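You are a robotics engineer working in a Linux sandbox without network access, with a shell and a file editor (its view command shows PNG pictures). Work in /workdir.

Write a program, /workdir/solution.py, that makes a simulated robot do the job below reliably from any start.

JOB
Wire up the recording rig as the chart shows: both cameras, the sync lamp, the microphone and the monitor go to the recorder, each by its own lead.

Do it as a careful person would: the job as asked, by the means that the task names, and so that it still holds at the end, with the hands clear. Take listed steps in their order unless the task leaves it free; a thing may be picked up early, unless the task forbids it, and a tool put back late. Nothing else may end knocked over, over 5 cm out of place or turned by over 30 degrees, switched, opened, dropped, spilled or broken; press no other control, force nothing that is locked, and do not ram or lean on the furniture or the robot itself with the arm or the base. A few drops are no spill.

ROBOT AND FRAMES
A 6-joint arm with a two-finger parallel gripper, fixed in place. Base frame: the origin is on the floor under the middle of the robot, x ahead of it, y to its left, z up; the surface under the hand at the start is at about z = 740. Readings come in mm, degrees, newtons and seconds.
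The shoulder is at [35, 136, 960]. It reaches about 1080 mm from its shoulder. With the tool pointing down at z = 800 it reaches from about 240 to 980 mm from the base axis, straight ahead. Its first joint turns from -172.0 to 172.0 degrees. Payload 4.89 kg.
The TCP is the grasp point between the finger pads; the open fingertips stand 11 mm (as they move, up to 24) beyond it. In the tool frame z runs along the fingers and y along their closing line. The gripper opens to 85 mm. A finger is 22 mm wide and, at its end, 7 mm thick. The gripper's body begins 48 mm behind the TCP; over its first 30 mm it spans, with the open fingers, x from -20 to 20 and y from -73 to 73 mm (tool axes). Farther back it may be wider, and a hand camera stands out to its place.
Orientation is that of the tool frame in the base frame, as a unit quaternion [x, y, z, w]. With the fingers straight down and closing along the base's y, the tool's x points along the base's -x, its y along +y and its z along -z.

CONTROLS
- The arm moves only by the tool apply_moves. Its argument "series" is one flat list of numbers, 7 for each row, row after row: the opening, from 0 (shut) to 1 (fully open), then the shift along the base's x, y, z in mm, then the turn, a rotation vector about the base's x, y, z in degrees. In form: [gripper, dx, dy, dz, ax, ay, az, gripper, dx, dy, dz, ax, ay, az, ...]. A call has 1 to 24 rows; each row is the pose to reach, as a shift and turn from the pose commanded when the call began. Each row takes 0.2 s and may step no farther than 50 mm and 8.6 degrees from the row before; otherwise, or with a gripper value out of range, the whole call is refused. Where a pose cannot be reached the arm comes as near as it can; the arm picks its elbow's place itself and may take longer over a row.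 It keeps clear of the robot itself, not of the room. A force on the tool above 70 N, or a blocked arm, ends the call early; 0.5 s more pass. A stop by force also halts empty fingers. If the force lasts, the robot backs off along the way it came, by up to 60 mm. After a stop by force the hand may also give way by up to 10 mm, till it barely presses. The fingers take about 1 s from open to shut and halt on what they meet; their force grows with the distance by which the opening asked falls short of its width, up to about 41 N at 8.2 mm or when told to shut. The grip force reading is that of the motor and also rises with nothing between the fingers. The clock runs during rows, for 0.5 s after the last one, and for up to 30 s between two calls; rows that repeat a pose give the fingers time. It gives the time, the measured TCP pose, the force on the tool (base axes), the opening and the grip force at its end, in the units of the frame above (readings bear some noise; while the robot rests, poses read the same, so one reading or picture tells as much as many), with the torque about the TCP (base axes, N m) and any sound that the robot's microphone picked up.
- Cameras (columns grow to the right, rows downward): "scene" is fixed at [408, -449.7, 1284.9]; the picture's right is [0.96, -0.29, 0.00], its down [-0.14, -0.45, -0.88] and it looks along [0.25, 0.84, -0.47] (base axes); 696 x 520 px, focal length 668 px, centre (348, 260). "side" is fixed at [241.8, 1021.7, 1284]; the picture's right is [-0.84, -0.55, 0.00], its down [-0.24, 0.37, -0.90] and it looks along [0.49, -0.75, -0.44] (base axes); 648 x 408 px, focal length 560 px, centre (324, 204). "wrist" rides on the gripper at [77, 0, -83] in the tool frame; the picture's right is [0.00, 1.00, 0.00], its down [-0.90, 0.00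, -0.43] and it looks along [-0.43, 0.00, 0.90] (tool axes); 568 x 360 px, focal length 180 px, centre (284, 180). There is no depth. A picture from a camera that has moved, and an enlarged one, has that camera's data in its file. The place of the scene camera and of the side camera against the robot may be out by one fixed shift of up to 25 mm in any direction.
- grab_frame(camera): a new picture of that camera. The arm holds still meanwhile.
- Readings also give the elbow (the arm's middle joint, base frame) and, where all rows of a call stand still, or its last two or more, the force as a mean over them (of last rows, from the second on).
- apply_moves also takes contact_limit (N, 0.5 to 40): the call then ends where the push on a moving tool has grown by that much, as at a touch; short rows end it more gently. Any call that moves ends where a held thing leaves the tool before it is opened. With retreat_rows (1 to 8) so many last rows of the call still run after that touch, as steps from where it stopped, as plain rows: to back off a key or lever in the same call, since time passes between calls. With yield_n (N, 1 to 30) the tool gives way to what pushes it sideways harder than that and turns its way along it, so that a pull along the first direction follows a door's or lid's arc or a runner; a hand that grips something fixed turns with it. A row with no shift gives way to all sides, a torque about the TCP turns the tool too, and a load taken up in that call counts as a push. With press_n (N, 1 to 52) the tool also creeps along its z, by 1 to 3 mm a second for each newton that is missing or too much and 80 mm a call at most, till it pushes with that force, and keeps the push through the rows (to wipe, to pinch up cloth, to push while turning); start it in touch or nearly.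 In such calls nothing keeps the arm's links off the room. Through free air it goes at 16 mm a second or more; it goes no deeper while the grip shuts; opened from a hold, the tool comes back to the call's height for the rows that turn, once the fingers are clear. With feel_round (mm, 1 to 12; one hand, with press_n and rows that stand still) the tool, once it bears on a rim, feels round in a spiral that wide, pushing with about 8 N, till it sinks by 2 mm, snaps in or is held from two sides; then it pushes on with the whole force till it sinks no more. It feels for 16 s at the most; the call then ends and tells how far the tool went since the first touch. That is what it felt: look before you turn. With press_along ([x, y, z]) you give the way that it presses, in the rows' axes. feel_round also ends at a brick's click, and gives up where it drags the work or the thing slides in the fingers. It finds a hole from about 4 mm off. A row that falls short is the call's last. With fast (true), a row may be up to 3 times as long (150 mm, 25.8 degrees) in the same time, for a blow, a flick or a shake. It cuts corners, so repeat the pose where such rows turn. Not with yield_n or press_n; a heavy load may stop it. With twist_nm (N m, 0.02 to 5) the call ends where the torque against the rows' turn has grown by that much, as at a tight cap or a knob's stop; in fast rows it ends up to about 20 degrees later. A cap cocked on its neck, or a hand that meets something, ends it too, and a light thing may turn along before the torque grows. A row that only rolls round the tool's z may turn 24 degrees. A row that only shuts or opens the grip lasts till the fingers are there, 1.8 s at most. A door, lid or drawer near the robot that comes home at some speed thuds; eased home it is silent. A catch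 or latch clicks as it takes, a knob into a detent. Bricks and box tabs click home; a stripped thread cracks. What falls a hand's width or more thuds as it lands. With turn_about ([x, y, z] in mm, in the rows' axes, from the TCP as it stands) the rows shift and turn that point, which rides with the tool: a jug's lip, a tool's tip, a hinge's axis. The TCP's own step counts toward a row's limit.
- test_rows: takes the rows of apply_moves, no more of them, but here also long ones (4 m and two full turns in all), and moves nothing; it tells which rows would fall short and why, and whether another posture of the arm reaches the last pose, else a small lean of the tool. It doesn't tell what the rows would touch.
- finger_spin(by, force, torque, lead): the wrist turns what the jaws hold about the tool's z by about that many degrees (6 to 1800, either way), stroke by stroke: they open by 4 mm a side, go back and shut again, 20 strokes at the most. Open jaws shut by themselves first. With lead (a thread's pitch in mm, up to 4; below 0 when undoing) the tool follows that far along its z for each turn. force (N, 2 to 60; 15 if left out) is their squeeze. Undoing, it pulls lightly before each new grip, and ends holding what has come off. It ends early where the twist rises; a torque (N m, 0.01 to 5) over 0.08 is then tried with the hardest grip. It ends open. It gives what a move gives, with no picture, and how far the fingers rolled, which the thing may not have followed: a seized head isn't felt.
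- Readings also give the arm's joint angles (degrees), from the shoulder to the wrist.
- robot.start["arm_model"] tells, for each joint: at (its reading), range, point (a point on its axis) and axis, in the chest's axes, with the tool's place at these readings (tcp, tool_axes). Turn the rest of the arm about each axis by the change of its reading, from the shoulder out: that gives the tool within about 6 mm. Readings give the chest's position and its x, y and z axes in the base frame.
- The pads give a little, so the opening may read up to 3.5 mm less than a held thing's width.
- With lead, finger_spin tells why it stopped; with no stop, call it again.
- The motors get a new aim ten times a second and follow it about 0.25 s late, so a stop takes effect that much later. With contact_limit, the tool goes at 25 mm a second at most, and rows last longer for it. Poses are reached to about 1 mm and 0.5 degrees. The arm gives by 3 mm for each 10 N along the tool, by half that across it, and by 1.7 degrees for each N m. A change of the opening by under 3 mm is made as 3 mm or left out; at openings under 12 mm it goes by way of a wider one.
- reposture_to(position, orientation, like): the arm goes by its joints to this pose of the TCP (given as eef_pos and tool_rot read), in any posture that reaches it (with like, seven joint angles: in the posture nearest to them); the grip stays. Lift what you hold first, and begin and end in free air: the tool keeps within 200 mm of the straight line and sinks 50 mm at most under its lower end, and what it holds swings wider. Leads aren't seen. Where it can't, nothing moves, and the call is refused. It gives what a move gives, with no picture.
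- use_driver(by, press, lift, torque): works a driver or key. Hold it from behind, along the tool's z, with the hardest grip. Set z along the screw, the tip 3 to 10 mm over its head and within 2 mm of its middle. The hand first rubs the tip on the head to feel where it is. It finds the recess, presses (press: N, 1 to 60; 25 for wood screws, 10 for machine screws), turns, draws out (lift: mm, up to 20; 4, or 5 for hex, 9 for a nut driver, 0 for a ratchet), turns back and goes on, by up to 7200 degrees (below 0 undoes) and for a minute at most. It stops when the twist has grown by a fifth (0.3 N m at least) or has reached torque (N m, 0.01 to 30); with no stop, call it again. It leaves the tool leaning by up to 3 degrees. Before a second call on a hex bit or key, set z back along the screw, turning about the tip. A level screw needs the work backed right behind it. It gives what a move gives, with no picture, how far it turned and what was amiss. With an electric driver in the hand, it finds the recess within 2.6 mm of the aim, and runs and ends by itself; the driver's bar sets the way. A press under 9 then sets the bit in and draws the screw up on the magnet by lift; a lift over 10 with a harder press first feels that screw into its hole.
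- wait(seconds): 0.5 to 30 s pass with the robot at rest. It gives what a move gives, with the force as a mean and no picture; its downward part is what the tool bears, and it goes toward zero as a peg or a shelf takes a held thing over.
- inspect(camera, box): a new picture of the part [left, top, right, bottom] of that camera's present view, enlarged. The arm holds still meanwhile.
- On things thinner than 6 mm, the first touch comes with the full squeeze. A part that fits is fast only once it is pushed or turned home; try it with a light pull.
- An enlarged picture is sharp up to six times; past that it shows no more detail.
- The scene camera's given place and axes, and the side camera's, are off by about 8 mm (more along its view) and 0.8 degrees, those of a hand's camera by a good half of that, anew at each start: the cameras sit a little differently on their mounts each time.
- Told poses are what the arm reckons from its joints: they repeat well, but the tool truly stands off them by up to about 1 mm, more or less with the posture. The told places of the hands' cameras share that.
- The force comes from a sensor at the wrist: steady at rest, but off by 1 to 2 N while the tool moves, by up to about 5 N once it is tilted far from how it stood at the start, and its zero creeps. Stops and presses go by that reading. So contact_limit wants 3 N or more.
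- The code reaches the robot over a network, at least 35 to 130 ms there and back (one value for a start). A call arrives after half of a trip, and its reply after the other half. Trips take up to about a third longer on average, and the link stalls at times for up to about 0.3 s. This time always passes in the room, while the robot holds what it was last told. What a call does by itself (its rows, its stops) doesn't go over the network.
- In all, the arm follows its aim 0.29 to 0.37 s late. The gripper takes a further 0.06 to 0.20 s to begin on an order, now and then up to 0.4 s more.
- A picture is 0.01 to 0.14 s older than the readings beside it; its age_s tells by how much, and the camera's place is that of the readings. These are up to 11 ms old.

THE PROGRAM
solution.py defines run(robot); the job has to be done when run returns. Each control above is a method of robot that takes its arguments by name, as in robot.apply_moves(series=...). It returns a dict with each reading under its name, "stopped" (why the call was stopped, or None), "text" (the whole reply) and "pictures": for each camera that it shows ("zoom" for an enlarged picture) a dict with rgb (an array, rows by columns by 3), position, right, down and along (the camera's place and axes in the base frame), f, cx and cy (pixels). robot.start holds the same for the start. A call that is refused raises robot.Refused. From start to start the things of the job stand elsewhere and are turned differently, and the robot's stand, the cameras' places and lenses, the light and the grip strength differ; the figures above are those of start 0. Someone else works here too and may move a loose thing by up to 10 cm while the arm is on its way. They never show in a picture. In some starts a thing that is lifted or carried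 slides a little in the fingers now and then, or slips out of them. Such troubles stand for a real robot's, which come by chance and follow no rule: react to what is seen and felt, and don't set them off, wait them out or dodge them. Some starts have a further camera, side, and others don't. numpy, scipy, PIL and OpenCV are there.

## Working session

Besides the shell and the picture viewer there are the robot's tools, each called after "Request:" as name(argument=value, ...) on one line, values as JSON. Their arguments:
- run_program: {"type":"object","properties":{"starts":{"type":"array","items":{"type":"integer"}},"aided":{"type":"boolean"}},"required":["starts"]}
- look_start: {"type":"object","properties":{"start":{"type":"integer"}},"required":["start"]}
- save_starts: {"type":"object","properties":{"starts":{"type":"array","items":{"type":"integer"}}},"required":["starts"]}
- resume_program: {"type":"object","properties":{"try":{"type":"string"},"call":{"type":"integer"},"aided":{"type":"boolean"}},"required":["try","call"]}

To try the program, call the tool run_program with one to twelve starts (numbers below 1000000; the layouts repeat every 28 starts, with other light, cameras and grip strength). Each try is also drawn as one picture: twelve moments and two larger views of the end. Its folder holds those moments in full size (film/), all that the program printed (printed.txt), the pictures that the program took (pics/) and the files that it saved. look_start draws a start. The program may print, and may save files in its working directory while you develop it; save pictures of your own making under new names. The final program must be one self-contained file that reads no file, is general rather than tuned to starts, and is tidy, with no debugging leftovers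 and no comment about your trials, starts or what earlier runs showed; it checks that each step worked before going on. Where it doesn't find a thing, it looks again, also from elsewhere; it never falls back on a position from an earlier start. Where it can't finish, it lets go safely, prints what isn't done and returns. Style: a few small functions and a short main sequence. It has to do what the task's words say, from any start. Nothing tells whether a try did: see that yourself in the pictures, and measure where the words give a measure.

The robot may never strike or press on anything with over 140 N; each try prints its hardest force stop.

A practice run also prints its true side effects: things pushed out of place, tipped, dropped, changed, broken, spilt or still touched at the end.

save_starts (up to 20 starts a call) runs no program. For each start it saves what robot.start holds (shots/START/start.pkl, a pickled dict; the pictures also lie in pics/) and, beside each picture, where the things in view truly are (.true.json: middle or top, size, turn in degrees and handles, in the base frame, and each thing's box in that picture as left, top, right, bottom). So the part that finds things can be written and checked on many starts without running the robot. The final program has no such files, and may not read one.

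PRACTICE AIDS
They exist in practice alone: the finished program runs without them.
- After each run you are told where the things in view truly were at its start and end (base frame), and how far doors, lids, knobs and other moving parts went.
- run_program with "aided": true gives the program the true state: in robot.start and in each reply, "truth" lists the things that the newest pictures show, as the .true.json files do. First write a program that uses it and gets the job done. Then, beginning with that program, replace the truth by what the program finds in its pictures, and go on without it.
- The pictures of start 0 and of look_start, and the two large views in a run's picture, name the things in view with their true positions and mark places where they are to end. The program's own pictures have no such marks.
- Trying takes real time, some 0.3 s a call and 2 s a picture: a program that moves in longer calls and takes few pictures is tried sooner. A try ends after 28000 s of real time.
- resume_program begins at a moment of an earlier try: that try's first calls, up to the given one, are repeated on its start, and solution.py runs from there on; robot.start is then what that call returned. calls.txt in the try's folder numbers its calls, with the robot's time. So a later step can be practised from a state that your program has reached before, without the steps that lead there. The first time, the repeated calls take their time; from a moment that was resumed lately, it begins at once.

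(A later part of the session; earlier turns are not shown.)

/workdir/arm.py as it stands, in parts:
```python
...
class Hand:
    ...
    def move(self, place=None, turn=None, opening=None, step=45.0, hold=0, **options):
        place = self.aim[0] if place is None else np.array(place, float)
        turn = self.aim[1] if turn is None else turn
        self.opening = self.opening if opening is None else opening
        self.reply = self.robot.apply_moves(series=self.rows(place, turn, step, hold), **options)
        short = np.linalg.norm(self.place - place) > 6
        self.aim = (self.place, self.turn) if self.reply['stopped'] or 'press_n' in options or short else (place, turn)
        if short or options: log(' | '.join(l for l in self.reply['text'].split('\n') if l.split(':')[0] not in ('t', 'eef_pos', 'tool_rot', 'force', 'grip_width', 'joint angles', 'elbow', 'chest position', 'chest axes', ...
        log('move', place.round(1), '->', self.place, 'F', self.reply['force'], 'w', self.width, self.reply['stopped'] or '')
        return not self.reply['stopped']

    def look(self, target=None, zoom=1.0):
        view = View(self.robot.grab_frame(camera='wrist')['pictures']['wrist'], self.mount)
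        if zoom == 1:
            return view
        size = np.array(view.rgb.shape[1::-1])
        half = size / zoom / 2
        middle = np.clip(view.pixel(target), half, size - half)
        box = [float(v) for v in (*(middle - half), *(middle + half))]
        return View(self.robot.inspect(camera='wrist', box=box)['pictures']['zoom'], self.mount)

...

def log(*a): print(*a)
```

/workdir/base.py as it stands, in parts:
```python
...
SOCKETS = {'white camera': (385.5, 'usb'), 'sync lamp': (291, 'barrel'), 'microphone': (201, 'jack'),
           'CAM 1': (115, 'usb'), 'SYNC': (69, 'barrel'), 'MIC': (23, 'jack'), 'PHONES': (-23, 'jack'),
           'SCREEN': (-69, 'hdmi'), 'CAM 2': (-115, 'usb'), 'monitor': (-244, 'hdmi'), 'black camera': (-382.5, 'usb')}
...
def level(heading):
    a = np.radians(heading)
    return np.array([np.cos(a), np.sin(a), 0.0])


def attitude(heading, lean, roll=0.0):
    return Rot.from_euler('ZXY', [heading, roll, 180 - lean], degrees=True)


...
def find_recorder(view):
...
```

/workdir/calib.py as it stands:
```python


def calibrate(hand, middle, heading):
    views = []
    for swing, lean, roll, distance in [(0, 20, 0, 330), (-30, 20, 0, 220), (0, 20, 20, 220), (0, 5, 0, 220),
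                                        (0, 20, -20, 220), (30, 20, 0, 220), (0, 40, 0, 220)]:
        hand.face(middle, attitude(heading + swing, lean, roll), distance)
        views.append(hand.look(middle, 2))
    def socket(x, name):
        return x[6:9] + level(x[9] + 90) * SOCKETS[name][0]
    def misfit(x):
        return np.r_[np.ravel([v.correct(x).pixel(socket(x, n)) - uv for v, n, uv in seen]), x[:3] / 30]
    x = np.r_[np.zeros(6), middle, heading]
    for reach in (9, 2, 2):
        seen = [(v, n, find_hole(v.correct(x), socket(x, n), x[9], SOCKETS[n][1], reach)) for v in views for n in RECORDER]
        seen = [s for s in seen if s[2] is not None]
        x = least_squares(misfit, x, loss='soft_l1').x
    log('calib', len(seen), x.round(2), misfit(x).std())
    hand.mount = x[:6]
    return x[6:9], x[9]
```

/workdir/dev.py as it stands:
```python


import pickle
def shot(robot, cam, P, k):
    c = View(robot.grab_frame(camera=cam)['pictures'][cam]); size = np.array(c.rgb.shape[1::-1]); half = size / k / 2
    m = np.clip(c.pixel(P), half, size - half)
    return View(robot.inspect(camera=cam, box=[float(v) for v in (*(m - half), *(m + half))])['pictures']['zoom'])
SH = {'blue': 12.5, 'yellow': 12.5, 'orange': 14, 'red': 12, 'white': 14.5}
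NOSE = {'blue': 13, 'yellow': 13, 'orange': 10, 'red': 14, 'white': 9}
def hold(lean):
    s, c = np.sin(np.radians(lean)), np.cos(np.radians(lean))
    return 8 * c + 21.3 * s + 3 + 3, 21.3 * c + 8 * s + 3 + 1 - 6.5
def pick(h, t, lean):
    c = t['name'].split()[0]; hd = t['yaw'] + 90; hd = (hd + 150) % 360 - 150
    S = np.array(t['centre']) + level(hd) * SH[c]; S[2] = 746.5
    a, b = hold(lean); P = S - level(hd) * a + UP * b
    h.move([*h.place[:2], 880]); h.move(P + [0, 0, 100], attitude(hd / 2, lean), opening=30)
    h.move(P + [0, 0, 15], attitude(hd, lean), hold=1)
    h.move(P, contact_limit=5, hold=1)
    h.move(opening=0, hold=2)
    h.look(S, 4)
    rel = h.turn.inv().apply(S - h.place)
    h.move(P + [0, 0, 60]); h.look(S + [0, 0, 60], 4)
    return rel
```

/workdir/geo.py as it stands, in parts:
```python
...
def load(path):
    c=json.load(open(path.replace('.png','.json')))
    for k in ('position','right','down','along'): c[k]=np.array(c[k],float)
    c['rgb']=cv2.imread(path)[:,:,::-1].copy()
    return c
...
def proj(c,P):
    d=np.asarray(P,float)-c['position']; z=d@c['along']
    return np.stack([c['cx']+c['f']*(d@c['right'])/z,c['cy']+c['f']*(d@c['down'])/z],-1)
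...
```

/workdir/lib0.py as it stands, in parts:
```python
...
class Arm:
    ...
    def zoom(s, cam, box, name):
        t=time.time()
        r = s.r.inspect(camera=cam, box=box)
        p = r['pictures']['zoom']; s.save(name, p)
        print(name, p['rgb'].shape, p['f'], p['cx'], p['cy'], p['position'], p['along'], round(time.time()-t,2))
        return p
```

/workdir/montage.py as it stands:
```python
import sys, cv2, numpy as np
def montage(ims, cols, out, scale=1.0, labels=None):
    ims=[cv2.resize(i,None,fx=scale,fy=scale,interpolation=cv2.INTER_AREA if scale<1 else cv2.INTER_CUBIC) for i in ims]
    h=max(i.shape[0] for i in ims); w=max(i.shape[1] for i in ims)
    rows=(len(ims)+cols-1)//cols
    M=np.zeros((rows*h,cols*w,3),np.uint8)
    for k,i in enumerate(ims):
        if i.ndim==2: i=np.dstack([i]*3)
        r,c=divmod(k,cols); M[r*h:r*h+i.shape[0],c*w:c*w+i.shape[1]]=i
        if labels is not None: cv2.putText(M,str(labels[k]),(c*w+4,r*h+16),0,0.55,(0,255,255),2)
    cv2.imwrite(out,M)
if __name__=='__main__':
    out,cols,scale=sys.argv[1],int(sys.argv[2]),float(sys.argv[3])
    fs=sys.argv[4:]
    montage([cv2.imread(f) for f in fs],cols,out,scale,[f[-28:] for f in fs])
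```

Request:
run_program(starts=[25], aided=true)

```text
start 25: the program ran to its end; ended at 95 s after 117 calls; force stops 0; side effects: none; picture: runs/008_start25/film.png
truly, at the start (base frame, mm): blue lead middle [591.0, 184.0, 743.0]; blue plug middle [619.0, 330.0, 746.0], turned -19.0 degrees; blue plug middle [657.0, 317.0, 746.0], turned -19.0 degrees; orange lead middle [557.0, 529.0, 743.0]; orange plug middle [509.0, 389.0, 746.0], turned 169.0 degrees; orange plug middle [549.0, 384.0, 746.0], turned 168.0 degrees; red lead middle [702.0, 38.0, 743.0]; red plug middle [686.0, 186.0, 746.0], turned -2.0 degrees; red plug middle [726.0, 185.0, 746.0], turned -2.0 degrees; white lead middle [623.0, 681.0, 743.0]; white plug middle [559.0, 549.0, 746.0], turned 164.0 degrees; white plug middle [598.0, 536.0, 746.0], turned 162.0 degrees; yellow lead middle [691.0, 566.0, 743.0]; yellow plug middle [613.0, 446.0, 746.0], turned 146.0 degrees; yellow plug middle [646.0, 424.0, 746.0], turned 146.0 degrees
truly, at the end (base frame, mm): blue lead middle [567.0, 430.0, 750.0]; blue plug middle [737.0, 485.0, 782.0], turned -90.0 degrees; blue plug middle [669.0, 318.0, 746.0], turned -100.0 degrees; orange lead middle [583.0, 512.0, 748.0]; orange plug middle [725.0, 440.0, 747.0], turned -115.0 degrees; orange plug middle [553.0, 380.0, 747.0], turned 159.0 degrees; red lead middle [702.0, 38.0, 743.0]; red plug middle [686.0, 186.0, 746.0], turned -2.0 degrees; red plug middle [726.0, 185.0, 746.0], turned -2.0 degrees; white lead middle [623.0, 681.0, 743.0]; white plug middle [559.0, 549.0, 746.0], turned 164.0 degrees; white plug middle [603.0, 535.0, 746.0], turned 167.0 degrees; yellow lead middle [691.0, 566.0, 743.0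]; yellow plug middle [613.0, 446.0, 746.0], turned 146.0 degrees; yellow plug middle [646.0, 424.0, 746.0], turned 146.0 degrees; wiring chart middle [994.0, 380.0, 903.0], turned -94.0 degrees
[0.12, -0.14, 0.05] | grasp_force: 0.1
move [510.8 398.4 766.4] -> [510.4 398.9 766.3] F [-0.7, 0.0, 1.4] w 30.8 
move [510.8 398.4 766.4] -> [510.4 399.  766.4] F [-0.4, 0.1, 2.3] w 12.7 
move [510.8 398.4 826.4] -> [510.3 398.8 826.2] F [-0.8, 0.2, 0.7] w 12.7 
move [664.7 438.6 829.8] -> [665.1 439.1 830. ] F [0.4, -1.6, -0.1] w 12.7 
move [699.7 438.5 799.8] -> [699.4 439.1 798.9] F [0.7, -1.3, -0.3] w 12.7 
move [712.7 438.4 799.8] -> [712.4 438.6 800.1] F [0.4, -1.9, -0.2] w 12.7 
   depth -12 [-12.3   0.2   0.3] [ 0.4 -1.9 -0.2] []
move [714.7 438.4 799.8] -> [714.7 438.8 799.8] F [0.3, -1.3, -0.1] w 12.7 
   depth -10 [-10.    0.4  -0. ] [ 0.3 -1.3 -0.1] []
move [716.7 438.4 799.8] -> [715.8 438.7 799.5] F [0.4, -1.3, 0.3] w 12.7 
   depth -8 [-8.9  0.3 -0.3] [ 0.4 -1.3  0.3] []
move [718.7 438.4 799.8] -> [718.  439.1 799.8] F [-2.3, -0.7, 0.8] w 12.7 
   depth -6 [-6.7  0.7 -0. ] [-2.3 -0.7  0.8] []
move [720.7 438.4 799.8] -> [718.7 439.  800. ] F [-3.6, -0.1, 0.2] w 12.7 
   depth -4 [-6.   0.6  0.2] [-3.6 -0.1  0.2] []
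move [722.7 438.4 799.8] -> [720.1 439.  800.2] F [-6.3, -0.3, 0.2] w 12.7 
   depth -2 [-4.6  0.6  0.4] [-6.3 -0.3  0.2] []
move [724.7 438.4 799.8] -> [721.  439.1 800.3] F [-10.1, -1.2, 0.6] w 12.7 
   depth 0 [-3.7  0.7  0.5] [-10.1  -1.2   0.6] []
move [726.7 438.4 799.8] -> [721.5 439.1 800.4] F [-13.6, -2.1, 1.0] w 12.7 
   depth 2 [-3.2  0.7  0.6] [-13.6  -2.1   1. ] []
torque: [0.18, 0.35, 0.08] | grasp_force: 25.0
move [728.7 438.4 799.8] -> [722.2 439.3 799.8] F [-17.6, -2.4, 1.9] w 12.7 
   depth 4 [-2.5  0.9 -0. ] [-17.6  -2.4   1.9] []
move [730.7 438.4 799.8] -> [728.8 439.  798.8] F [-23.8, -2.5, 0.2] w 12.7 
   depth 6 [ 4.1  0.6 -1. ] [-23.8  -2.5   0.2] []
move [732.7 438.4 799.8] -> [728.9 439.1 798.8] F [-28.0, -3.3, 1.3] w 12.7 
   depth 8 [ 4.2  0.7 -1. ] [-28.   -3.3   1.3] []
move [724.7 438.4 799.8] -> [728.6 439.  798.5] F [-6.8, 0.5, -1.0] w 12.7 
   depth 0 [ 3.9  0.6 -1.3] [-6.8  0.5 -1. ]
move [723.7 438.4 799.8] -> [728.6 438.9 798.5] F [-3.4, 1.4, -1.7] w 12.7 
   depth -1 [ 3.9  0.5 -1.3] [-3.4  1.4 -1.7]
torque: [0.23, 0.21, 0.17] | grasp_force: 25.6
move [722.7 438.4 799.8] -> [728.5 439.  798.4] F [-1.3, 0.2, -2.1] w 12.7 
   depth -2 [ 3.8  0.6 -1.4] [-1.3  0.2 -2.1]
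move [724.7 438.4 799.8] -> [723.9 438.4 798.8] F [-0.5, 2.9, -4.9] w 12.7 
move [724.7 438.4 799.8] -> [723.8 438.6 798.6] F [1.4, -1.9, -0.1] w 28.1 
move [704.7 438.4 839.8] -> [705.1 437.5 840.7] F [1.7, -1.5, -0.7] w 28.1
```

```bash
cd /workdir; R=runs/008_start25; sed -n '11,200p' $R/printed.txt | grep -v "^move.*w 1[0-9]" | head -32 | cut -c1-170; grep -m2 -B1 -A1 "w 15\|w 16" $R/printed.txt; F=($R/pics/*zoom.png); echo ${#F[@]}; python3 montage.py v/a.png 4 0.8 ${F[9]} ${F[10]} ${F[11]} ${F[13]} ${F[14]}  ${F[16]} ${F[17]} ${F[19]} ${F[20]} ${F[21]} ${F[24]} ${F[27]}
```

```text
move [598.  369.7 880. ] -> [598.  369.6 880. ] F [1.3, -2.0, -0.5] w 85.3 
move [615.4 319.5 866.4] -> [615.1 319.4 865.9] F [1.0, -1.6, -1.2] w 29.7 
move [615.4 319.5 781.4] -> [615.4 319.4 781. ] F [0.6, -1.3, -1.2] w 29.7 
torque: [0.25, 0.08, 0.11] | grasp_force: 0.0
move [615.4 319.5 766.4] -> [615.2 319.5 766.4] F [0.7, -1.5, -0.7] w 29.7 
   depth -15 [-14.6   0.   -0.5] [ 0.8 -1.5  0. ] []
   depth -13 [-13.5   0.2  -0.5] [ 0.6 -2.1 -0.3] []
   depth -11 [-11.    0.2  -0.6] [ 0.4 -1.7  0.2] []
   depth -9 [-10.5   0.4   0.3] [-2.8 -1.8  1.3] []
   depth -7 [-8.5  0.2  1.2] [-3.6 -2.4  2.1] []
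   depth -5 [-5.7  0.1  1.2] [-2.4 -2.1  1.9] []
   depth -3 [-5.   0.2  1.1] [-5.9 -3.   2.2] []
   depth -1 [-3.9  0.2  1.5] [-8.5 -3.2  2.3] []
   depth 1 [-3.4  0.3  1.3] [-12.5  -4.4   4.2] []
   depth 3 [0.3 0.2 1.4] [-7.1 -2.7  2.9] ['heard: snap']
   depth 5 [1.4 0.2 1.4] [-10.5  -4.    4.3] []
   depth 7 [1.6 0.3 1.5] [-16.2  -4.6   5.3] []
   depth 0 [1.2 0.1 1.1] [ 2.8 -2.2  2.7]
   depth -1 [1.1 0.  1.1] [6.6 0.6 1.2]
   depth -2 [1. 0. 1.] [ 8.3 -0.3  1. ]
move [725.3 485.  800. ] -> [726.3 485.1 801.1] F [0.6, -1.4, -0.3] w 28.1 
move [705.3 485.  840. ] -> [705.1 484.9 839. ] F [1.1, -1.5, -0.5] w 28.1 
move [598.6 369.7 880. ] -> [598.2 370.5 879.6] F [1.3, -1.5, -0.2] w 28.1 
move [598.2 370.5 880. ] -> [598.2 370.5 879.8] F [1.4, -1.6, 0.2] w 28.1 
move [510.8 398.4 866.4] -> [510.7 398.7 866.3] F [0.3, -0.7, 0.9] w 30.8 
move [510.8 398.4 781.4] -> [510.4 398.7 781.2] F [-0.9, 0.1, 1.6] w 30.8 
torque: [0.12, -0.14, 0.05] | grasp_force: 0.1
move [510.8 398.4 766.4] -> [510.4 398.9 766.3] F [-0.7, 0.0, 1.4] w 30.8 
   depth -12 [-12.3   0.2   0.3] [ 0.4 -1.9 -0.2] []
   depth -10 [-10.    0.4  -0. ] [ 0.3 -1.3 -0.1] []
   depth -8 [-8.9  0.3 -0.3] [ 0.4 -1.3  0.3] []
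   depth -6 [-6.7  0.7 -0. ] [-2.3 -0.7  0.8] []
move [615.4 319.5 766.4] -> [615.2 319.5 766.4] F [0.7, -1.5, -0.7] w 29.7 
move [615.4 319.5 766.4] -> [615.2 319.5 766.5] F [0.6, -1.9, -0.4] w 15.9 
move [615.4 319.5 826.4] -> [615.  319.4 826.1] F [1.1, -1.9, -2.1] w 15.9 
move [665.3 485.2 830. ] -> [664.8 485.1 830. ] F [1.0, -1.7, 0.1] w 15.9 
28
```

View /workdir/v/a.png

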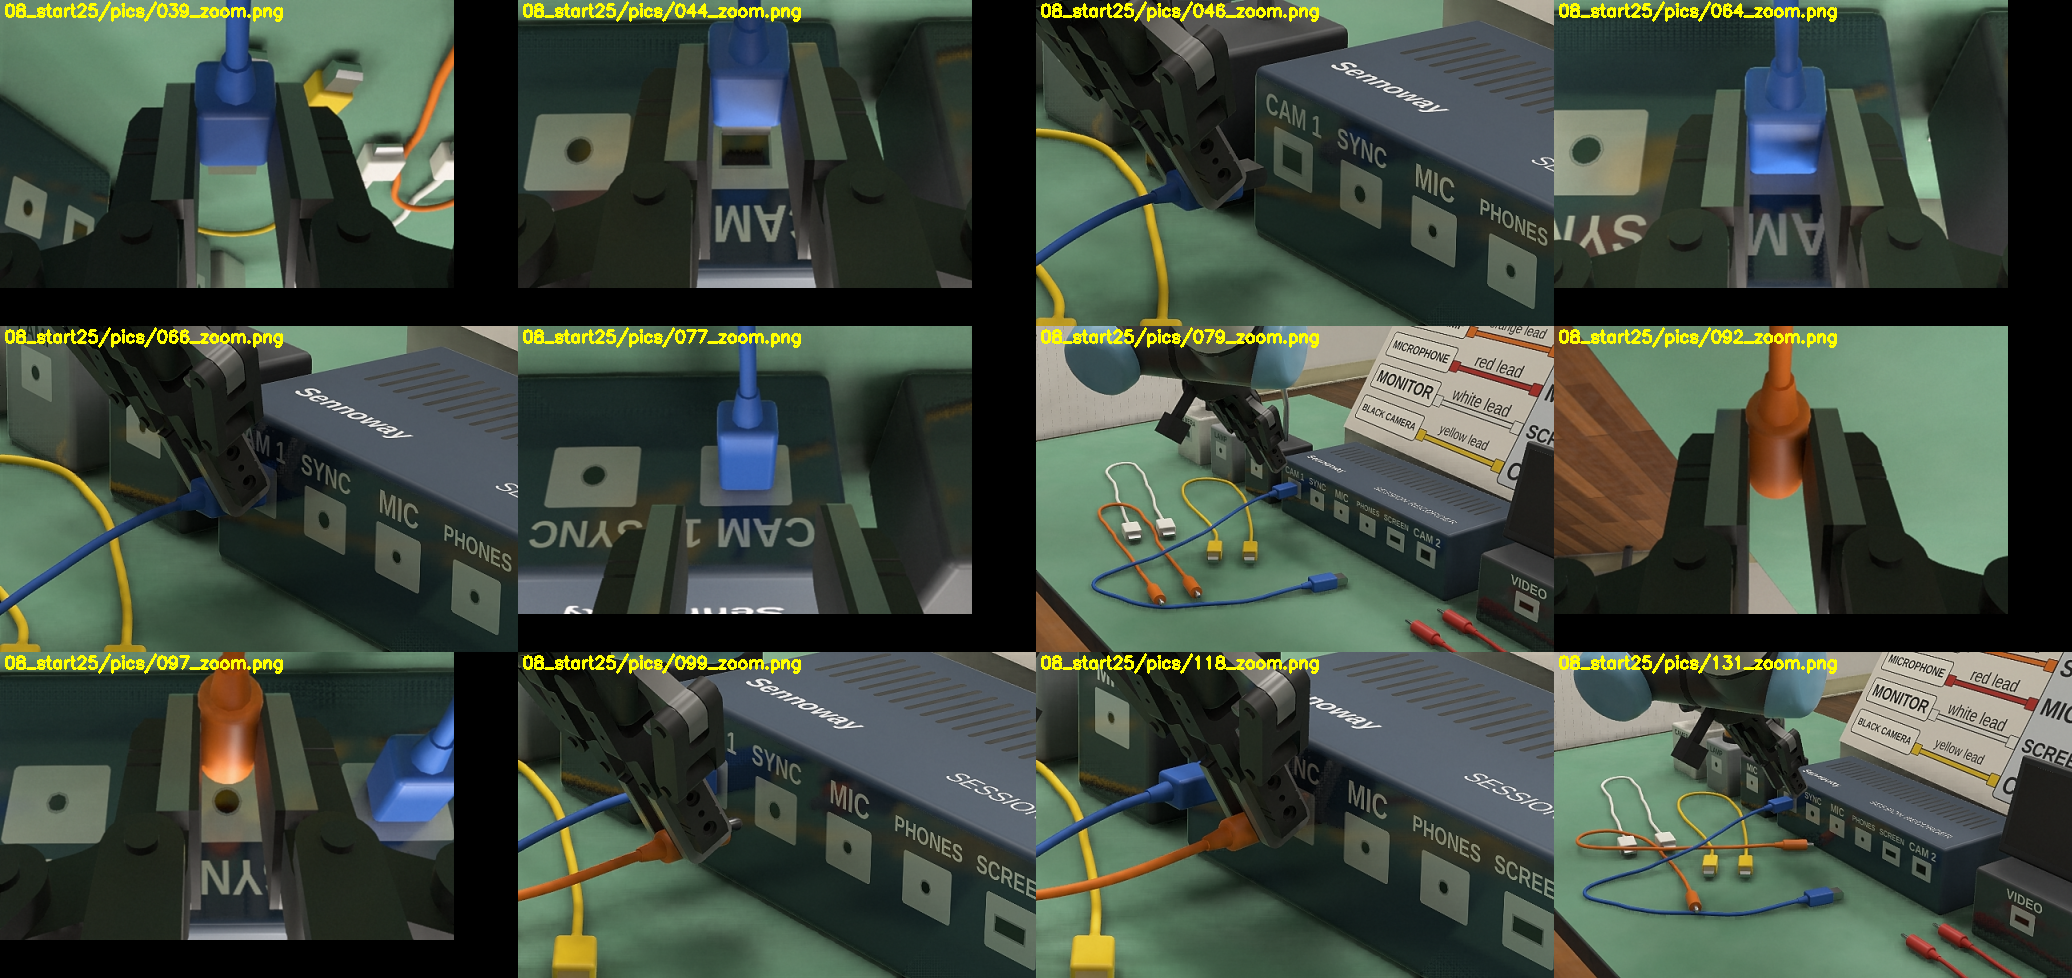

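```bash
cd /workdir
sed -i 's/^SOCKET_HEIGHT = .*/SOCKET_HEIGHT = 42.0/' base.py
python3 - <<'E'
s=open('arm.py').read()
s=s.replace("log('move', place.round(1), '->', self.place, 'F', self.reply['force'], 'w', self.width, self.reply['stopped'] or '')","log('move', place.round(1), '->', self.place, 'F', self.reply['force'], 'w', self.width, self.reply['stopped'] or '', 'SNAP' * ('snap' in self.reply['text']))")
s=s.replace("def log(*a): print(*a)","def log(*a): print(*a, file=LOG, flush=True)\nLOG = open('log.txt', 'w')")
open('arm.py','w').write(s)
E
cat base.py arm.py calib.py dev.py > solution.py; cat >> solution.py <<'E'
def both(robot):
    robot.grab_frame(camera='side'); robot.grab_frame(camera='scene')
def run(robot):
    h = Hand(robot)
    T = [t for t in robot.start['truth'] if 'plug' in t['name']]
    h.move([450, 330, 1020], attitude(0, 25), hold=1)
    score, mid, head = find_recorder(h.look(np.array([720, 330, 780]), 2))
    mid, head = calibrate(h, mid, head)
    mid[2] = 782
    c, n = 'blue', 'CAM 1'
    t = min([t for t in T if c in t['name']], key=lambda t: t['centre'][0])
    h.move(mid + [-150, 0, 100])
    rel = pick(h, t, 25)
    h.move([600, 330, 950], attitude(0, 25), hold=2); both(robot)
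    h.move([560, 330, 1100], attitude(0, 25), hold=2); both(robot)
    h.move([530, 330, 1200], attitude(0, 25), hold=2); both(robot)
    h.move([520, 330, 1320], attitude(0, 45), hold=5); both(robot)
    h.move([530, 330, 1200], attitude(0, 25), hold=2, step=20); both(robot)
    h.move([600, 400, 1000], attitude(0, 25), hold=2, step=20); both(robot)
    turn = attitude(head, 25); S = mid + level(head + 90) * SOCKETS[n][0]
    h.move(S - turn.apply(rel) - level(head) * 30, turn, step=20, hold=1); both(robot)
    def attempt(dy, dz, yaw, roll, pitch):
        turn = attitude(head + yaw, 25 + pitch, roll)
        tip = S + [0, dy, dz]
        axis = turn.apply(attitude(0, 25).inv().apply([1, 0, 0]))
        P = tip - 13 * axis - turn.apply(rel)
        h.move(P - level(head) * 6, turn, hold=1)
        h.move(P + level(head) * 20, contact_limit=9, step=3)
        d = (h.place - P); f = h.force
        print('try', dy, dz, yaw, roll, pitch, 'depth', d.round(1), f, h.width)
        h.move(P - level(head) * 6, turn, step=10)
    for a in [(0,0,0,0,0), (1.5,0,0,0,0), (-1.5,0,0,0,0), (2.5,0,0,0,0), (-2.5,0,0,0,0), (0,2.5,0,0,0), (0,-2.5,0,0,0), (0,0,5,0,0), (0,0,10,0,0), (0,0,0,5,0), (0,0,0,10,0), (0,0,0,15,0), (0,0,0,0,6), (0,0,0,0,0)]:
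        attempt(*a)
E
```

```text
(no output)
```

Request:
run_program(starts=[25], aided=true)

```text
start 25: the program ran to its end; ended at 106 s after 98 calls; force stops 0; side effects: rr blue lead a is still touched; picture: runs/009_start25/film.png
truly, at the start (base frame, mm): blue lead middle [591.0, 184.0, 743.0]; blue plug middle [619.0, 330.0, 746.0], turned -19.0 degrees; blue plug middle [657.0, 317.0, 746.0], turned -19.0 degrees; orange lead middle [557.0, 529.0, 743.0]; orange plug middle [509.0, 389.0, 746.0], turned 169.0 degrees; orange plug middle [549.0, 384.0, 746.0], turned 168.0 degrees; red lead middle [702.0, 38.0, 743.0]; red plug middle [686.0, 186.0, 746.0], turned -2.0 degrees; red plug middle [726.0, 185.0, 746.0], turned -2.0 degrees; white lead middle [623.0, 681.0, 743.0]; white plug middle [559.0, 549.0, 746.0], turned 164.0 degrees; white plug middle [598.0, 536.0, 746.0], turned 162.0 degrees; yellow lead middle [691.0, 566.0, 743.0]; yellow plug middle [613.0, 446.0, 746.0], turned 146.0 degrees; yellow plug middle [646.0, 424.0, 746.0], turned 146.0 degrees
truly, at the end (base frame, mm): blue lead middle [498.0, 470.0, 705.0]; blue plug middle [718.0, 485.0, 783.0], turned -90.0 degrees; orange lead middle [557.0, 529.0, 743.0]; orange plug middle [509.0, 389.0, 746.0], turned 169.0 degrees; orange plug middle [549.0, 384.0, 746.0], turned 168.0 degrees; red lead middle [702.0, 38.0, 743.0]; red plug middle [686.0, 186.0, 746.0], turned -2.0 degrees; red plug middle [726.0, 185.0, 746.0], turned -2.0 degrees; white lead middle [623.0, 681.0, 743.0]; white plug middle [559.0, 549.0, 746.0], turned 164.0 degrees; white plug middle [598.0, 536.0, 746.0], turned 162.0 degrees; yellow lead middle [691.0, 566.0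, 743.0]; yellow plug middle [613.0, 446.0, 746.0], turned 146.0 degrees; yellow plug middle [646.0, 424.0, 746.0], turned 146.0 degrees; wiring chart middle [994.0, 380.0, 903.0], turned -94.0 degrees
try 0 0 0 0 0 depth [ 9.9  0.5 -0. ] [-0.1 -1.5 -1.1] 15.9
try 1.5 0 0 0 0 depth [ 2.8 -0.9 -0.2] [ 0.2 -1.2  1.1] 15.9
try -1.5 0 0 0 0 depth [ 1.1  0.2 -0.5] [-0.2 -1.6 -0.3] 15.9
try 2.5 0 0 0 0 depth [ 1.4 -0.3  0.2] [-0.7 -1.7 -0.8] 15.9
try -2.5 0 0 0 0 depth [ 1.3  0.6 -0.2] [ 0.  -1.4 -0.2] 15.9
try 0 2.5 0 0 0 depth [ 9.4 -0.  -1.9] [ 2.5  1.3 -3.2] 15.9
try 0 -2.5 0 0 0 depth [ 2.8 -0.   2.7] [0.1 0.  0.6] 15.9
try 0 0 5 0 0 depth [3.4 0.2 0.6] [ 0.4 -0.5  1.4] 15.9
try 0 0 10 0 0 depth [3.2 0.5 0.3] [ 0.4 -0.7  2.2] 15.9
try 0 0 0 5 0 depth [ 1.7 -0.9 -1. ] [-0.5 -1.6 -0.7] 15.9
try 0 0 0 10 0 depth [3.3 0.1 0.1] [-0.2 -1.3 -0.6] 15.9
try 0 0 0 15 0 depth [ 2.6  0.1 -0.2] [-0.1 -1.5 -1.4] 15.9
try 0 0 0 0 6 depth [ 3.4 -0.1  0. ] [-0.3 -0.9  1.9] 15.9
try 0 0 0 0 0 depth [ 1.4 -0.9 -0.7] [-0.5 -1.2 -0.3] 15.9
```

```bash
cd /workdir; R=runs/009_start25; grep -m3 -A2 "contact\|touch" $R/log.txt | cut -c1-330; F=($R/pics/*side.png); G=($R/pics/*scene.png); python3 montage.py v/a.png 4 0.7 ${F[1]} ${F[2]} ${F[3]} ${F[4]} ${F[5]} ${F[6]} ${F[7]} ${G[7]} ${G[1]} ${G[2]} ${G[3]} ${G[4]}
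```

```text
(no output)
```

View /workdir/v/a.png

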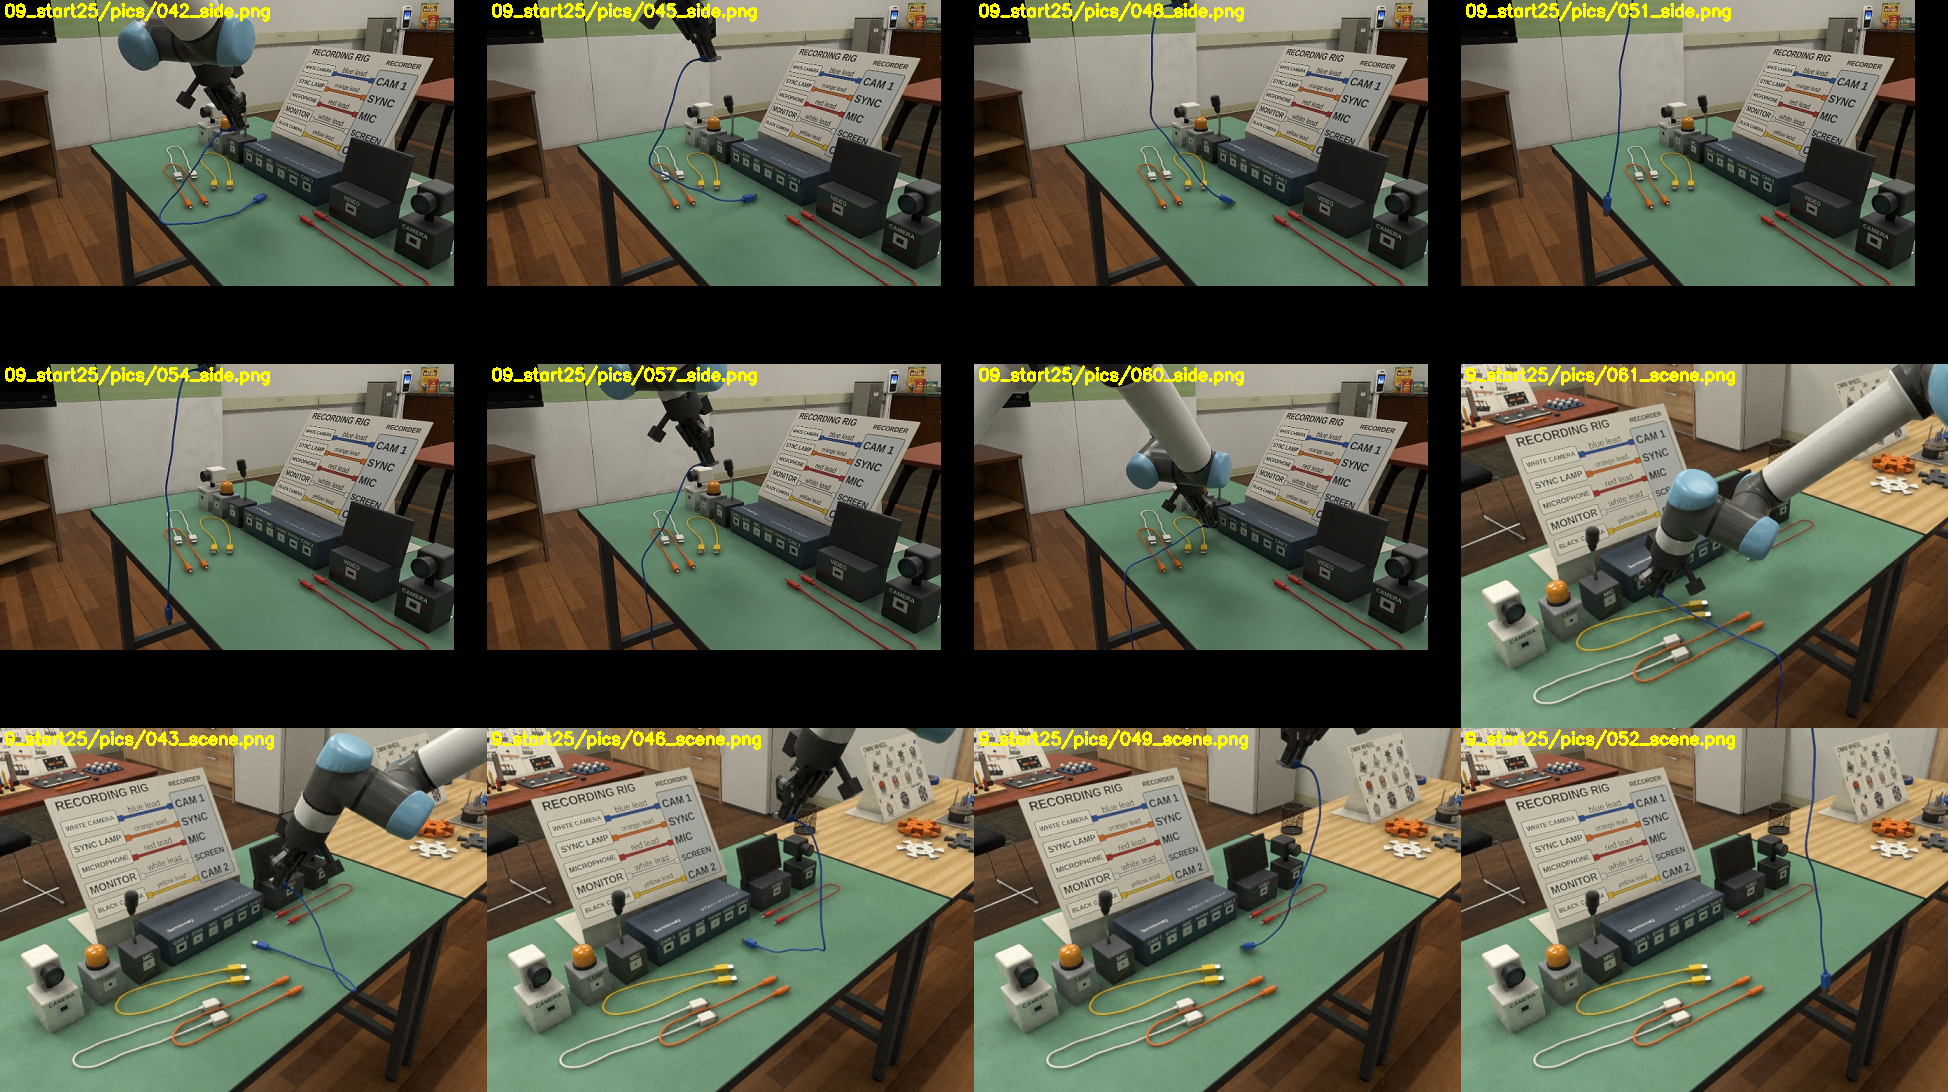

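```bash
cd /workdir; R=runs/009_start25; tail -56 $R/log.txt | head -14 | cut -c1-420; tail -4 $R/log.txt | cut -c1-420
```

```text
move [708.  484.7 802.2] -> [707.6 484.7 802.2] F [-0.3, -1.2, -0.3] w 15.9  
torque: [0.21, 0.11, 0.11] | grasp_force: 26.3 | stopped in row 8: the force on the tool changed by as much as was asked; the commanded pose now lies on the row's line, as far along as the tool got
move [734.  484.6 802.2] -> [723.9 485.2 802.2] F [-0.1, -1.5, -1.1] w 15.9 stopped in row 8: the force on the tool changed by as much as was asked; the commanded pose now lies on the row's line, as far along as the tool got 
move [708.  484.7 802.2] -> [706.8 483.6 802.1] F [1.2, -1.6, -0.3] w 15.9  
move [708.  486.2 802.2] -> [707.2 485.3 802.2] F [0.9, -1.5, -0.6] w 15.9  
torque: [0.12, 0.11, 0.07] | grasp_force: 26.0 | stopped in row 6: the force on the tool changed by as much as was asked; the commanded pose now lies on the row's line, as far along as the tool got
move [734.  486.1 802.2] -> [716.8 485.3 802. ] F [0.2, -1.2, 1.1] w 15.9 stopped in row 6: the force on the tool changed by as much as was asked; the commanded pose now lies on the row's line, as far along as the tool got 
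move [708.  486.2 802.2] -> [708.  486.  801.9] F [1.1, -1.3, 0.0] w 15.9  
move [708.  483.2 802.2] -> [707.8 483.1 802.1] F [0.7, -1.0, 0.0] w 15.9  
torque: [0.18, 0.12, 0.11] | grasp_force: 25.5 | stopped in row 6: the force on the tool changed by as much as was asked; the commanded pose now lies on the row's line, as far along as the tool got
move [734.  483.1 802.2] -> [715.1 483.4 801.7] F [-0.2, -1.6, -0.3] w 15.9 stopped in row 6: the force on the tool changed by as much as was asked; the commanded pose now lies on the row's line, as far along as the tool got 
move [708.  483.2 802.2] -> [708.4 483.  802.9] F [1.1, -1.2, -0.6] w 15.9  
move [708.  487.2 802.2] -> [708.4 487.6 803.1] F [0.9, -1.7, -0.2] w 15.9  
torque: [0.18, 0.04, 0.1] | grasp_force: 25.3 | stopped in row 5: the force on the tool changed by as much as was asked; the commanded pose now lies on the row's line, as far along as the tool got
move [708.  484.7 802.2] -> [707.4 483.6 802.2] F [0.6, -1.1, -0.4] w 15.9  
torque: [0.15, 0.16, 0.06] | grasp_force: 25.5 | stopped in row 6: the force on the tool changed by as much as was asked; the commanded pose now lies on the row's line, as far along as the tool got
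move [734.  484.6 802.2] -> [715.4 483.8 801.5] F [-0.5, -1.2, -0.3] w 15.9 stopped in row 6: the force on the tool changed by as much as was asked; the commanded pose now lies on the row's line, as far along as the tool got 
move [708.  484.7 802.2] -> [708.5 484.4 802.8] F [1.2, -1.4, -0.3] w 15.9  
```

```bash
cd /workdir; R=runs/009_start25; grep calib $R/log.txt; sed -n '52,58p' $R/calls.txt
python3 - <<'E'
s=open('arm.py').read()
a=s.index("        short = np"); b=s.index("        if short or")
s=s[:a]+"""        short = np.linalg.norm(self.place - place) > 6 and np.linalg.norm(self.force) < 8
        if 'on the row\\'s line' in (self.reply['stopped'] or ''):
            way = place - self.aim[0]
            self.aim = self.aim[0] + way * ((self.place - self.aim[0]) @ way) / max(way @ way, 1e-9), turn
        elif self.reply['stopped'] or 'press_n' in options or 'out of reach' in self.reply['text']:
            self.aim = self.place, self.turn
        else:
            self.aim = place, turn
"""+s[b:]
s=s.replace("    def look(self","""    def settle(self, place, turn):
        self.move(place, turn, hold=1)
        for _ in range(3):
            off = place - self.place
            if np.linalg.norm(off) < 0.45:
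                break
            self.move(self.aim[0] + off, turn * self.turn.inv() * self.aim[1], hold=1)
        self.aim = place, turn

    def look(self""")
open('arm.py','w').write(s)
E
cat base.py arm.py calib.py dev.py > solution.py; cat >> solution.py <<'E'
def run(robot):
    h = Hand(robot); h.opening = 0
    head = -0.2; S = np.array([749.0, 484.6, 782.0])
    a, b = hold(25); rel = attitude(0, 25).inv().apply([a, 0, -b])
    def attempt(dy, dz, yaw, roll, pitch, depth=6.5):
        turn = attitude(head + yaw, 25 + pitch, roll)
        tip = S + [0, dy, dz]
        axis = turn.apply(attitude(0, 25).inv().apply([1, 0, 0]))
        P = tip - 13 * axis - turn.apply(rel)
        h.settle(P - level(head) * 4, turn); e = h.place - P
        h.move(P + level(head) * depth, step=1.5, hold=2)
        d = (h.place - P); f = h.force
        print('try', dy, dz, yaw, roll, pitch, e[1:].round(1), 'depth', d.round(1), f, h.reply['torque'], h.width, 'snap' in h.reply['text'])
        h.move(P - level(head) * 4, turn, step=3)
        h.look(S, 5)
    for x in [(0,0,0,0,0), (1,0,0,0,0), (-1,0,0,0,0), (0,1.5,0,0,0), (0,-1.5,0,0,0), (0,0,5,0,0), (0,0,10,0,0), (0,0,0,5,0), (0,0,0,10,0), (0,0,0,0,6),(0,0,0,0,-6),  (0,0,0,15,0), (2,0,0,0,0), (-2,0,0,0,0), (0,3,0,0,0), (0,-3,0,0,0), (0,0,0,0,0)]:
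        attempt(*x)
    attempt(0, 0, 6, 6, 0, 19)
E
```

```text
calib 41 [ -3.76   1.18   3.     0.02  -0.23   0.44 748.58 369.55 781.14  -0.24] 0.3179902275733808
52 47.4 s grab_frame
53 47.5 s grab_frame
54 50.8 s apply_moves
55 50.9 s grab_frame
56 50.9 s grab_frame
57 52.1 s apply_moves
58 54.3 s apply_moves
```

Request:
resume_program(try="runs/009_start25", call=56)

```text
start 25: the program ran to its end; ended at 201 s after 130 calls; force stops 0; side effects: rr blue lead a is still touched; picture: runs/010_start25/film.png
truly, at the start (base frame, mm): blue lead middle [591.0, 184.0, 743.0]; blue plug middle [619.0, 330.0, 746.0], turned -19.0 degrees; blue plug middle [657.0, 317.0, 746.0], turned -19.0 degrees; orange lead middle [557.0, 529.0, 743.0]; orange plug middle [509.0, 389.0, 746.0], turned 169.0 degrees; orange plug middle [549.0, 384.0, 746.0], turned 168.0 degrees; red lead middle [702.0, 38.0, 743.0]; red plug middle [686.0, 186.0, 746.0], turned -2.0 degrees; red plug middle [726.0, 185.0, 746.0], turned -2.0 degrees; white lead middle [623.0, 681.0, 743.0]; white plug middle [559.0, 549.0, 746.0], turned 164.0 degrees; white plug middle [598.0, 536.0, 746.0], turned 162.0 degrees; yellow lead middle [691.0, 566.0, 743.0]; yellow plug middle [613.0, 446.0, 746.0], turned 146.0 degrees; yellow plug middle [646.0, 424.0, 746.0], turned 146.0 degrees
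truly, at the end (base frame, mm): blue lead middle [497.0, 462.0, 703.0]; blue plug middle [714.0, 481.0, 783.0], turned -85.0 degrees; blue plug middle [420.0, 446.0, 493.0], turned -177.0 degrees; orange lead middle [557.0, 529.0, 743.0]; orange plug middle [509.0, 389.0, 746.0], turned 169.0 degrees; orange plug middle [549.0, 384.0, 746.0], turned 168.0 degrees; red lead middle [702.0, 38.0, 743.0]; red plug middle [686.0, 186.0, 746.0], turned -2.0 degrees; red plug middle [726.0, 185.0, 746.0], turned -2.0 degrees; white lead middle [623.0, 681.0, 743.0]; white plug middle [559.0, 549.0, 746.0], turned 164.0 degrees; white plug middle [598.0, 536.0, 746.0], turned 162.0 degrees; yellow lead middle [691.0, 566.0, 743.0]; yellow plug middle [613.0, 446.0, 746.0], turned 146.0 degrees; yellow plug middle [646.0, 424.0, 746.0], turned 146.0 degrees; wiring chart middle [994.0, 380.0, 903.0], turned -94.0 degrees
try 0 0 0 0 0 [ 0.2 -0.2] depth [4.8 0.2 0. ] [-3.33 -1.36  0.97] [0.13, 0.23, 0.05] 15.9 False
try 1 0 0 0 0 [-0.2  0.1] depth [ 5.  -0.4  0.2] [-4.56 -3.87  0.37] [0.06, 0.18, 0.0] 15.9 False
try -1 0 0 0 0 [-0.1  0. ] depth [5.1 0.7 0.2] [-4.31 -0.25  0.98] [0.2, 0.19, 0.14] 15.9 False
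try 0 1.5 0 0 0 [0.2 0.2] depth [ 4.9  0.3 -1.2] [-3.15 -1.49 -1.56] [0.14, 0.26, 0.08] 15.9 False
try 0 -1.5 0 0 0 [-0.4 -0.3] depth [4.8 0.3 1. ] [-3.65 -1.28  1.85] [0.13, 0.06, 0.07] 15.9 False
try 0 0 5 0 0 [0.1 0.1] depth [ 5.2  0.2 -0.1] [-3.95 -1.24  1.16] [0.24, 0.2, 0.16] 15.9 False
try 0 0 10 0 0 [ 0.  -0.4] depth [ 5.1  0.8 -0.4] [-4.67  0.36 -0.17] [0.14, 0.21, 0.15] 15.9 False
try 0 0 0 5 0 [-0.5 -0. ] depth [ 4.1  0.3 -0.2] [-6.32  0.22 -0.76] [0.23, 0.19, 0.18] 15.9 False
try 0 0 0 10 0 [-1. -1.] depth [ 3.8  0.1 -0.1] [-7.28 -2.22  0.97] [0.2, 0.25, 0.14] 15.9 False
try 0 0 0 0 6 [-0.2  0.4] depth [ 4.5  0.5 -0.1] [-3.36 -2.5  -1.23] [0.18, 0.22, 0.1] 15.9 False
try 0 0 0 0 -6 [-0.  -0.4] depth [ 5.1  0.3 -0.3] [-4.71 -1.76  0.07] [0.12, 0.25, 0.02] 15.9 False
try 0 0 0 15 0 [0.7 0. ] depth [ 3.5  0.3 -0.1] [-7.11 -2.79  0.67] [0.2, 0.21, 0.14] 15.9 False
try 2 0 0 0 0 [ 0.1 -0.3] depth [ 1.8  0.1 -0.2] [-11.23  -3.34   0.09] [0.11, 0.37, 0.07] 15.9 False
try -2 0 0 0 0 [ 0.1 -0.6] depth [ 2.  -0.3 -0.2] [-15.3   -3.75   2.97] [0.09, 0.34, -0.08] 15.9 False
try 0 3 0 0 0 [-0.1 -0.3] depth [ 4.5  0.2 -2.3] [-3.63  0.02 -3.5 ] [0.23, 0.33, 0.14] 15.9 False
try 0 -3 0 0 0 [-0.3  0.5] depth [2.6 0.2 1.1] [-8.16 -1.54  2.26] [0.19, 0.23, 0.08] 15.9 False
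try 0 0 0 0 0 [0.3 0.1] depth [5.1 0.5 0.3] [-3.38 -1.67  0.75] [0.17, 0.21, 0.08] 15.9 False
try 0 0 6 6 0 [-0.5 -0.4] depth [9.6 1.3 1. ] [-26.73  -3.83   3.6 ] [0.06, 0.53, 0.07] 15.9 False
```

```bash
cd /workdir
python3 - <<'E'
from geo import *
import glob
from montage import montage
np.set_printoptions(suppress=True,linewidth=200,precision=2)
for s in [0,1,4,12,13,18,23,24]:
    fs=sorted(glob.glob(f'runs/005_start{s}/pics/*zoom.png'))
    T=json.load(open(f'shots/{s}/pics/000_scene.true.json'))['things']
    out={}
    for f in fs[:6]:
        c=load(f); im=c['rgb'].astype(float)
        g=(im[...,1]>1.12*im[...,0])&(im[...,1]>1.03*im[...,2])&(im[...,1]>70)
        if g.mean()<0.1: continue
        tab=np.median(im[g],0)
        for t in T:
            if 'plug' in t['name']:
                u,v=proj(c,np.array(t['centre'])+[0,0,6])
                if 15<u<550 and 15<v<345:
                    p=im[int(v)-14:int(v)+14,int(u)-14:int(u)+14].reshape(-1,3)
                    d=np.linalg.norm(p/tab-1,axis=1); col=np.median(p[d>np.percentile(d,70)],0)
                    out[t['name'][:3]]=(col/tab*[115,155,125]).round().astype(int).tolist()
        tb=tab
    print(s,tb,dict(sorted(out.items())))
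E
```

```text
0 [130. 174. 133.] {'blu': [40, 70, 117], 'ora': [212, 126, 55], 'red': [190, 74, 64], 'whi': [214, 218, 221], 'yel': [214, 209, 91]}
1 [112. 160. 132.] {'blu': [54, 86, 120], 'ora': [232, 118, 57], 'red': [232, 89, 79], 'whi': [254, 245, 231], 'yel': [263, 224, 94]}
4 [107. 154. 128.] {'blu': [81, 123, 207], 'ora': [253, 138, 65], 'red': [200, 69, 61], 'whi': [254, 244, 231], 'yel': [293, 252, 102]}
12 [128. 175. 145.] {'blu': [27, 47, 71], 'ora': [223, 123, 49], 'red': [201, 75, 65], 'whi': [242, 242, 230], 'yel': [241, 218, 92]}
13 [112. 166. 145.] {'blu': [91, 135, 222], 'red': [200, 68, 61], 'whi': [298, 284, 261], 'yel': [298, 255, 113]}
18 [ 98. 146. 133.] {'blu': [40, 68, 77], 'ora': [258, 149, 81], 'red': [206, 76, 68], 'whi': [243, 235, 220], 'yel': [258, 220, 86]}
23 [137. 197. 173.] {'blu': [27, 28, 26], 'ora': [214, 125, 58], 'red': [149, 48, 40], 'whi': [223, 225, 212], 'yel': [223, 213, 102]}
24 [128. 169. 138.] {'blu': [65, 87, 83], 'ora': [263, 147, 65], 'red': [182, 59, 49], 'whi': [-9223372036854775808, -9223372036854775808, -9223372036854775808], 'yel': [264, 239, 94]}
numpy/_core/fromnumeric.py:3860: RuntimeWarning: Mean of empty slice.
  return _methods._mean(a, axis=axis, dtype=dtype,
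numpy/_core/_methods.py:136: RuntimeWarning: invalid value encountered in divide
  ret = um.true_divide(
<stdin>:20: RuntimeWarning: invalid value encountered in cast
```

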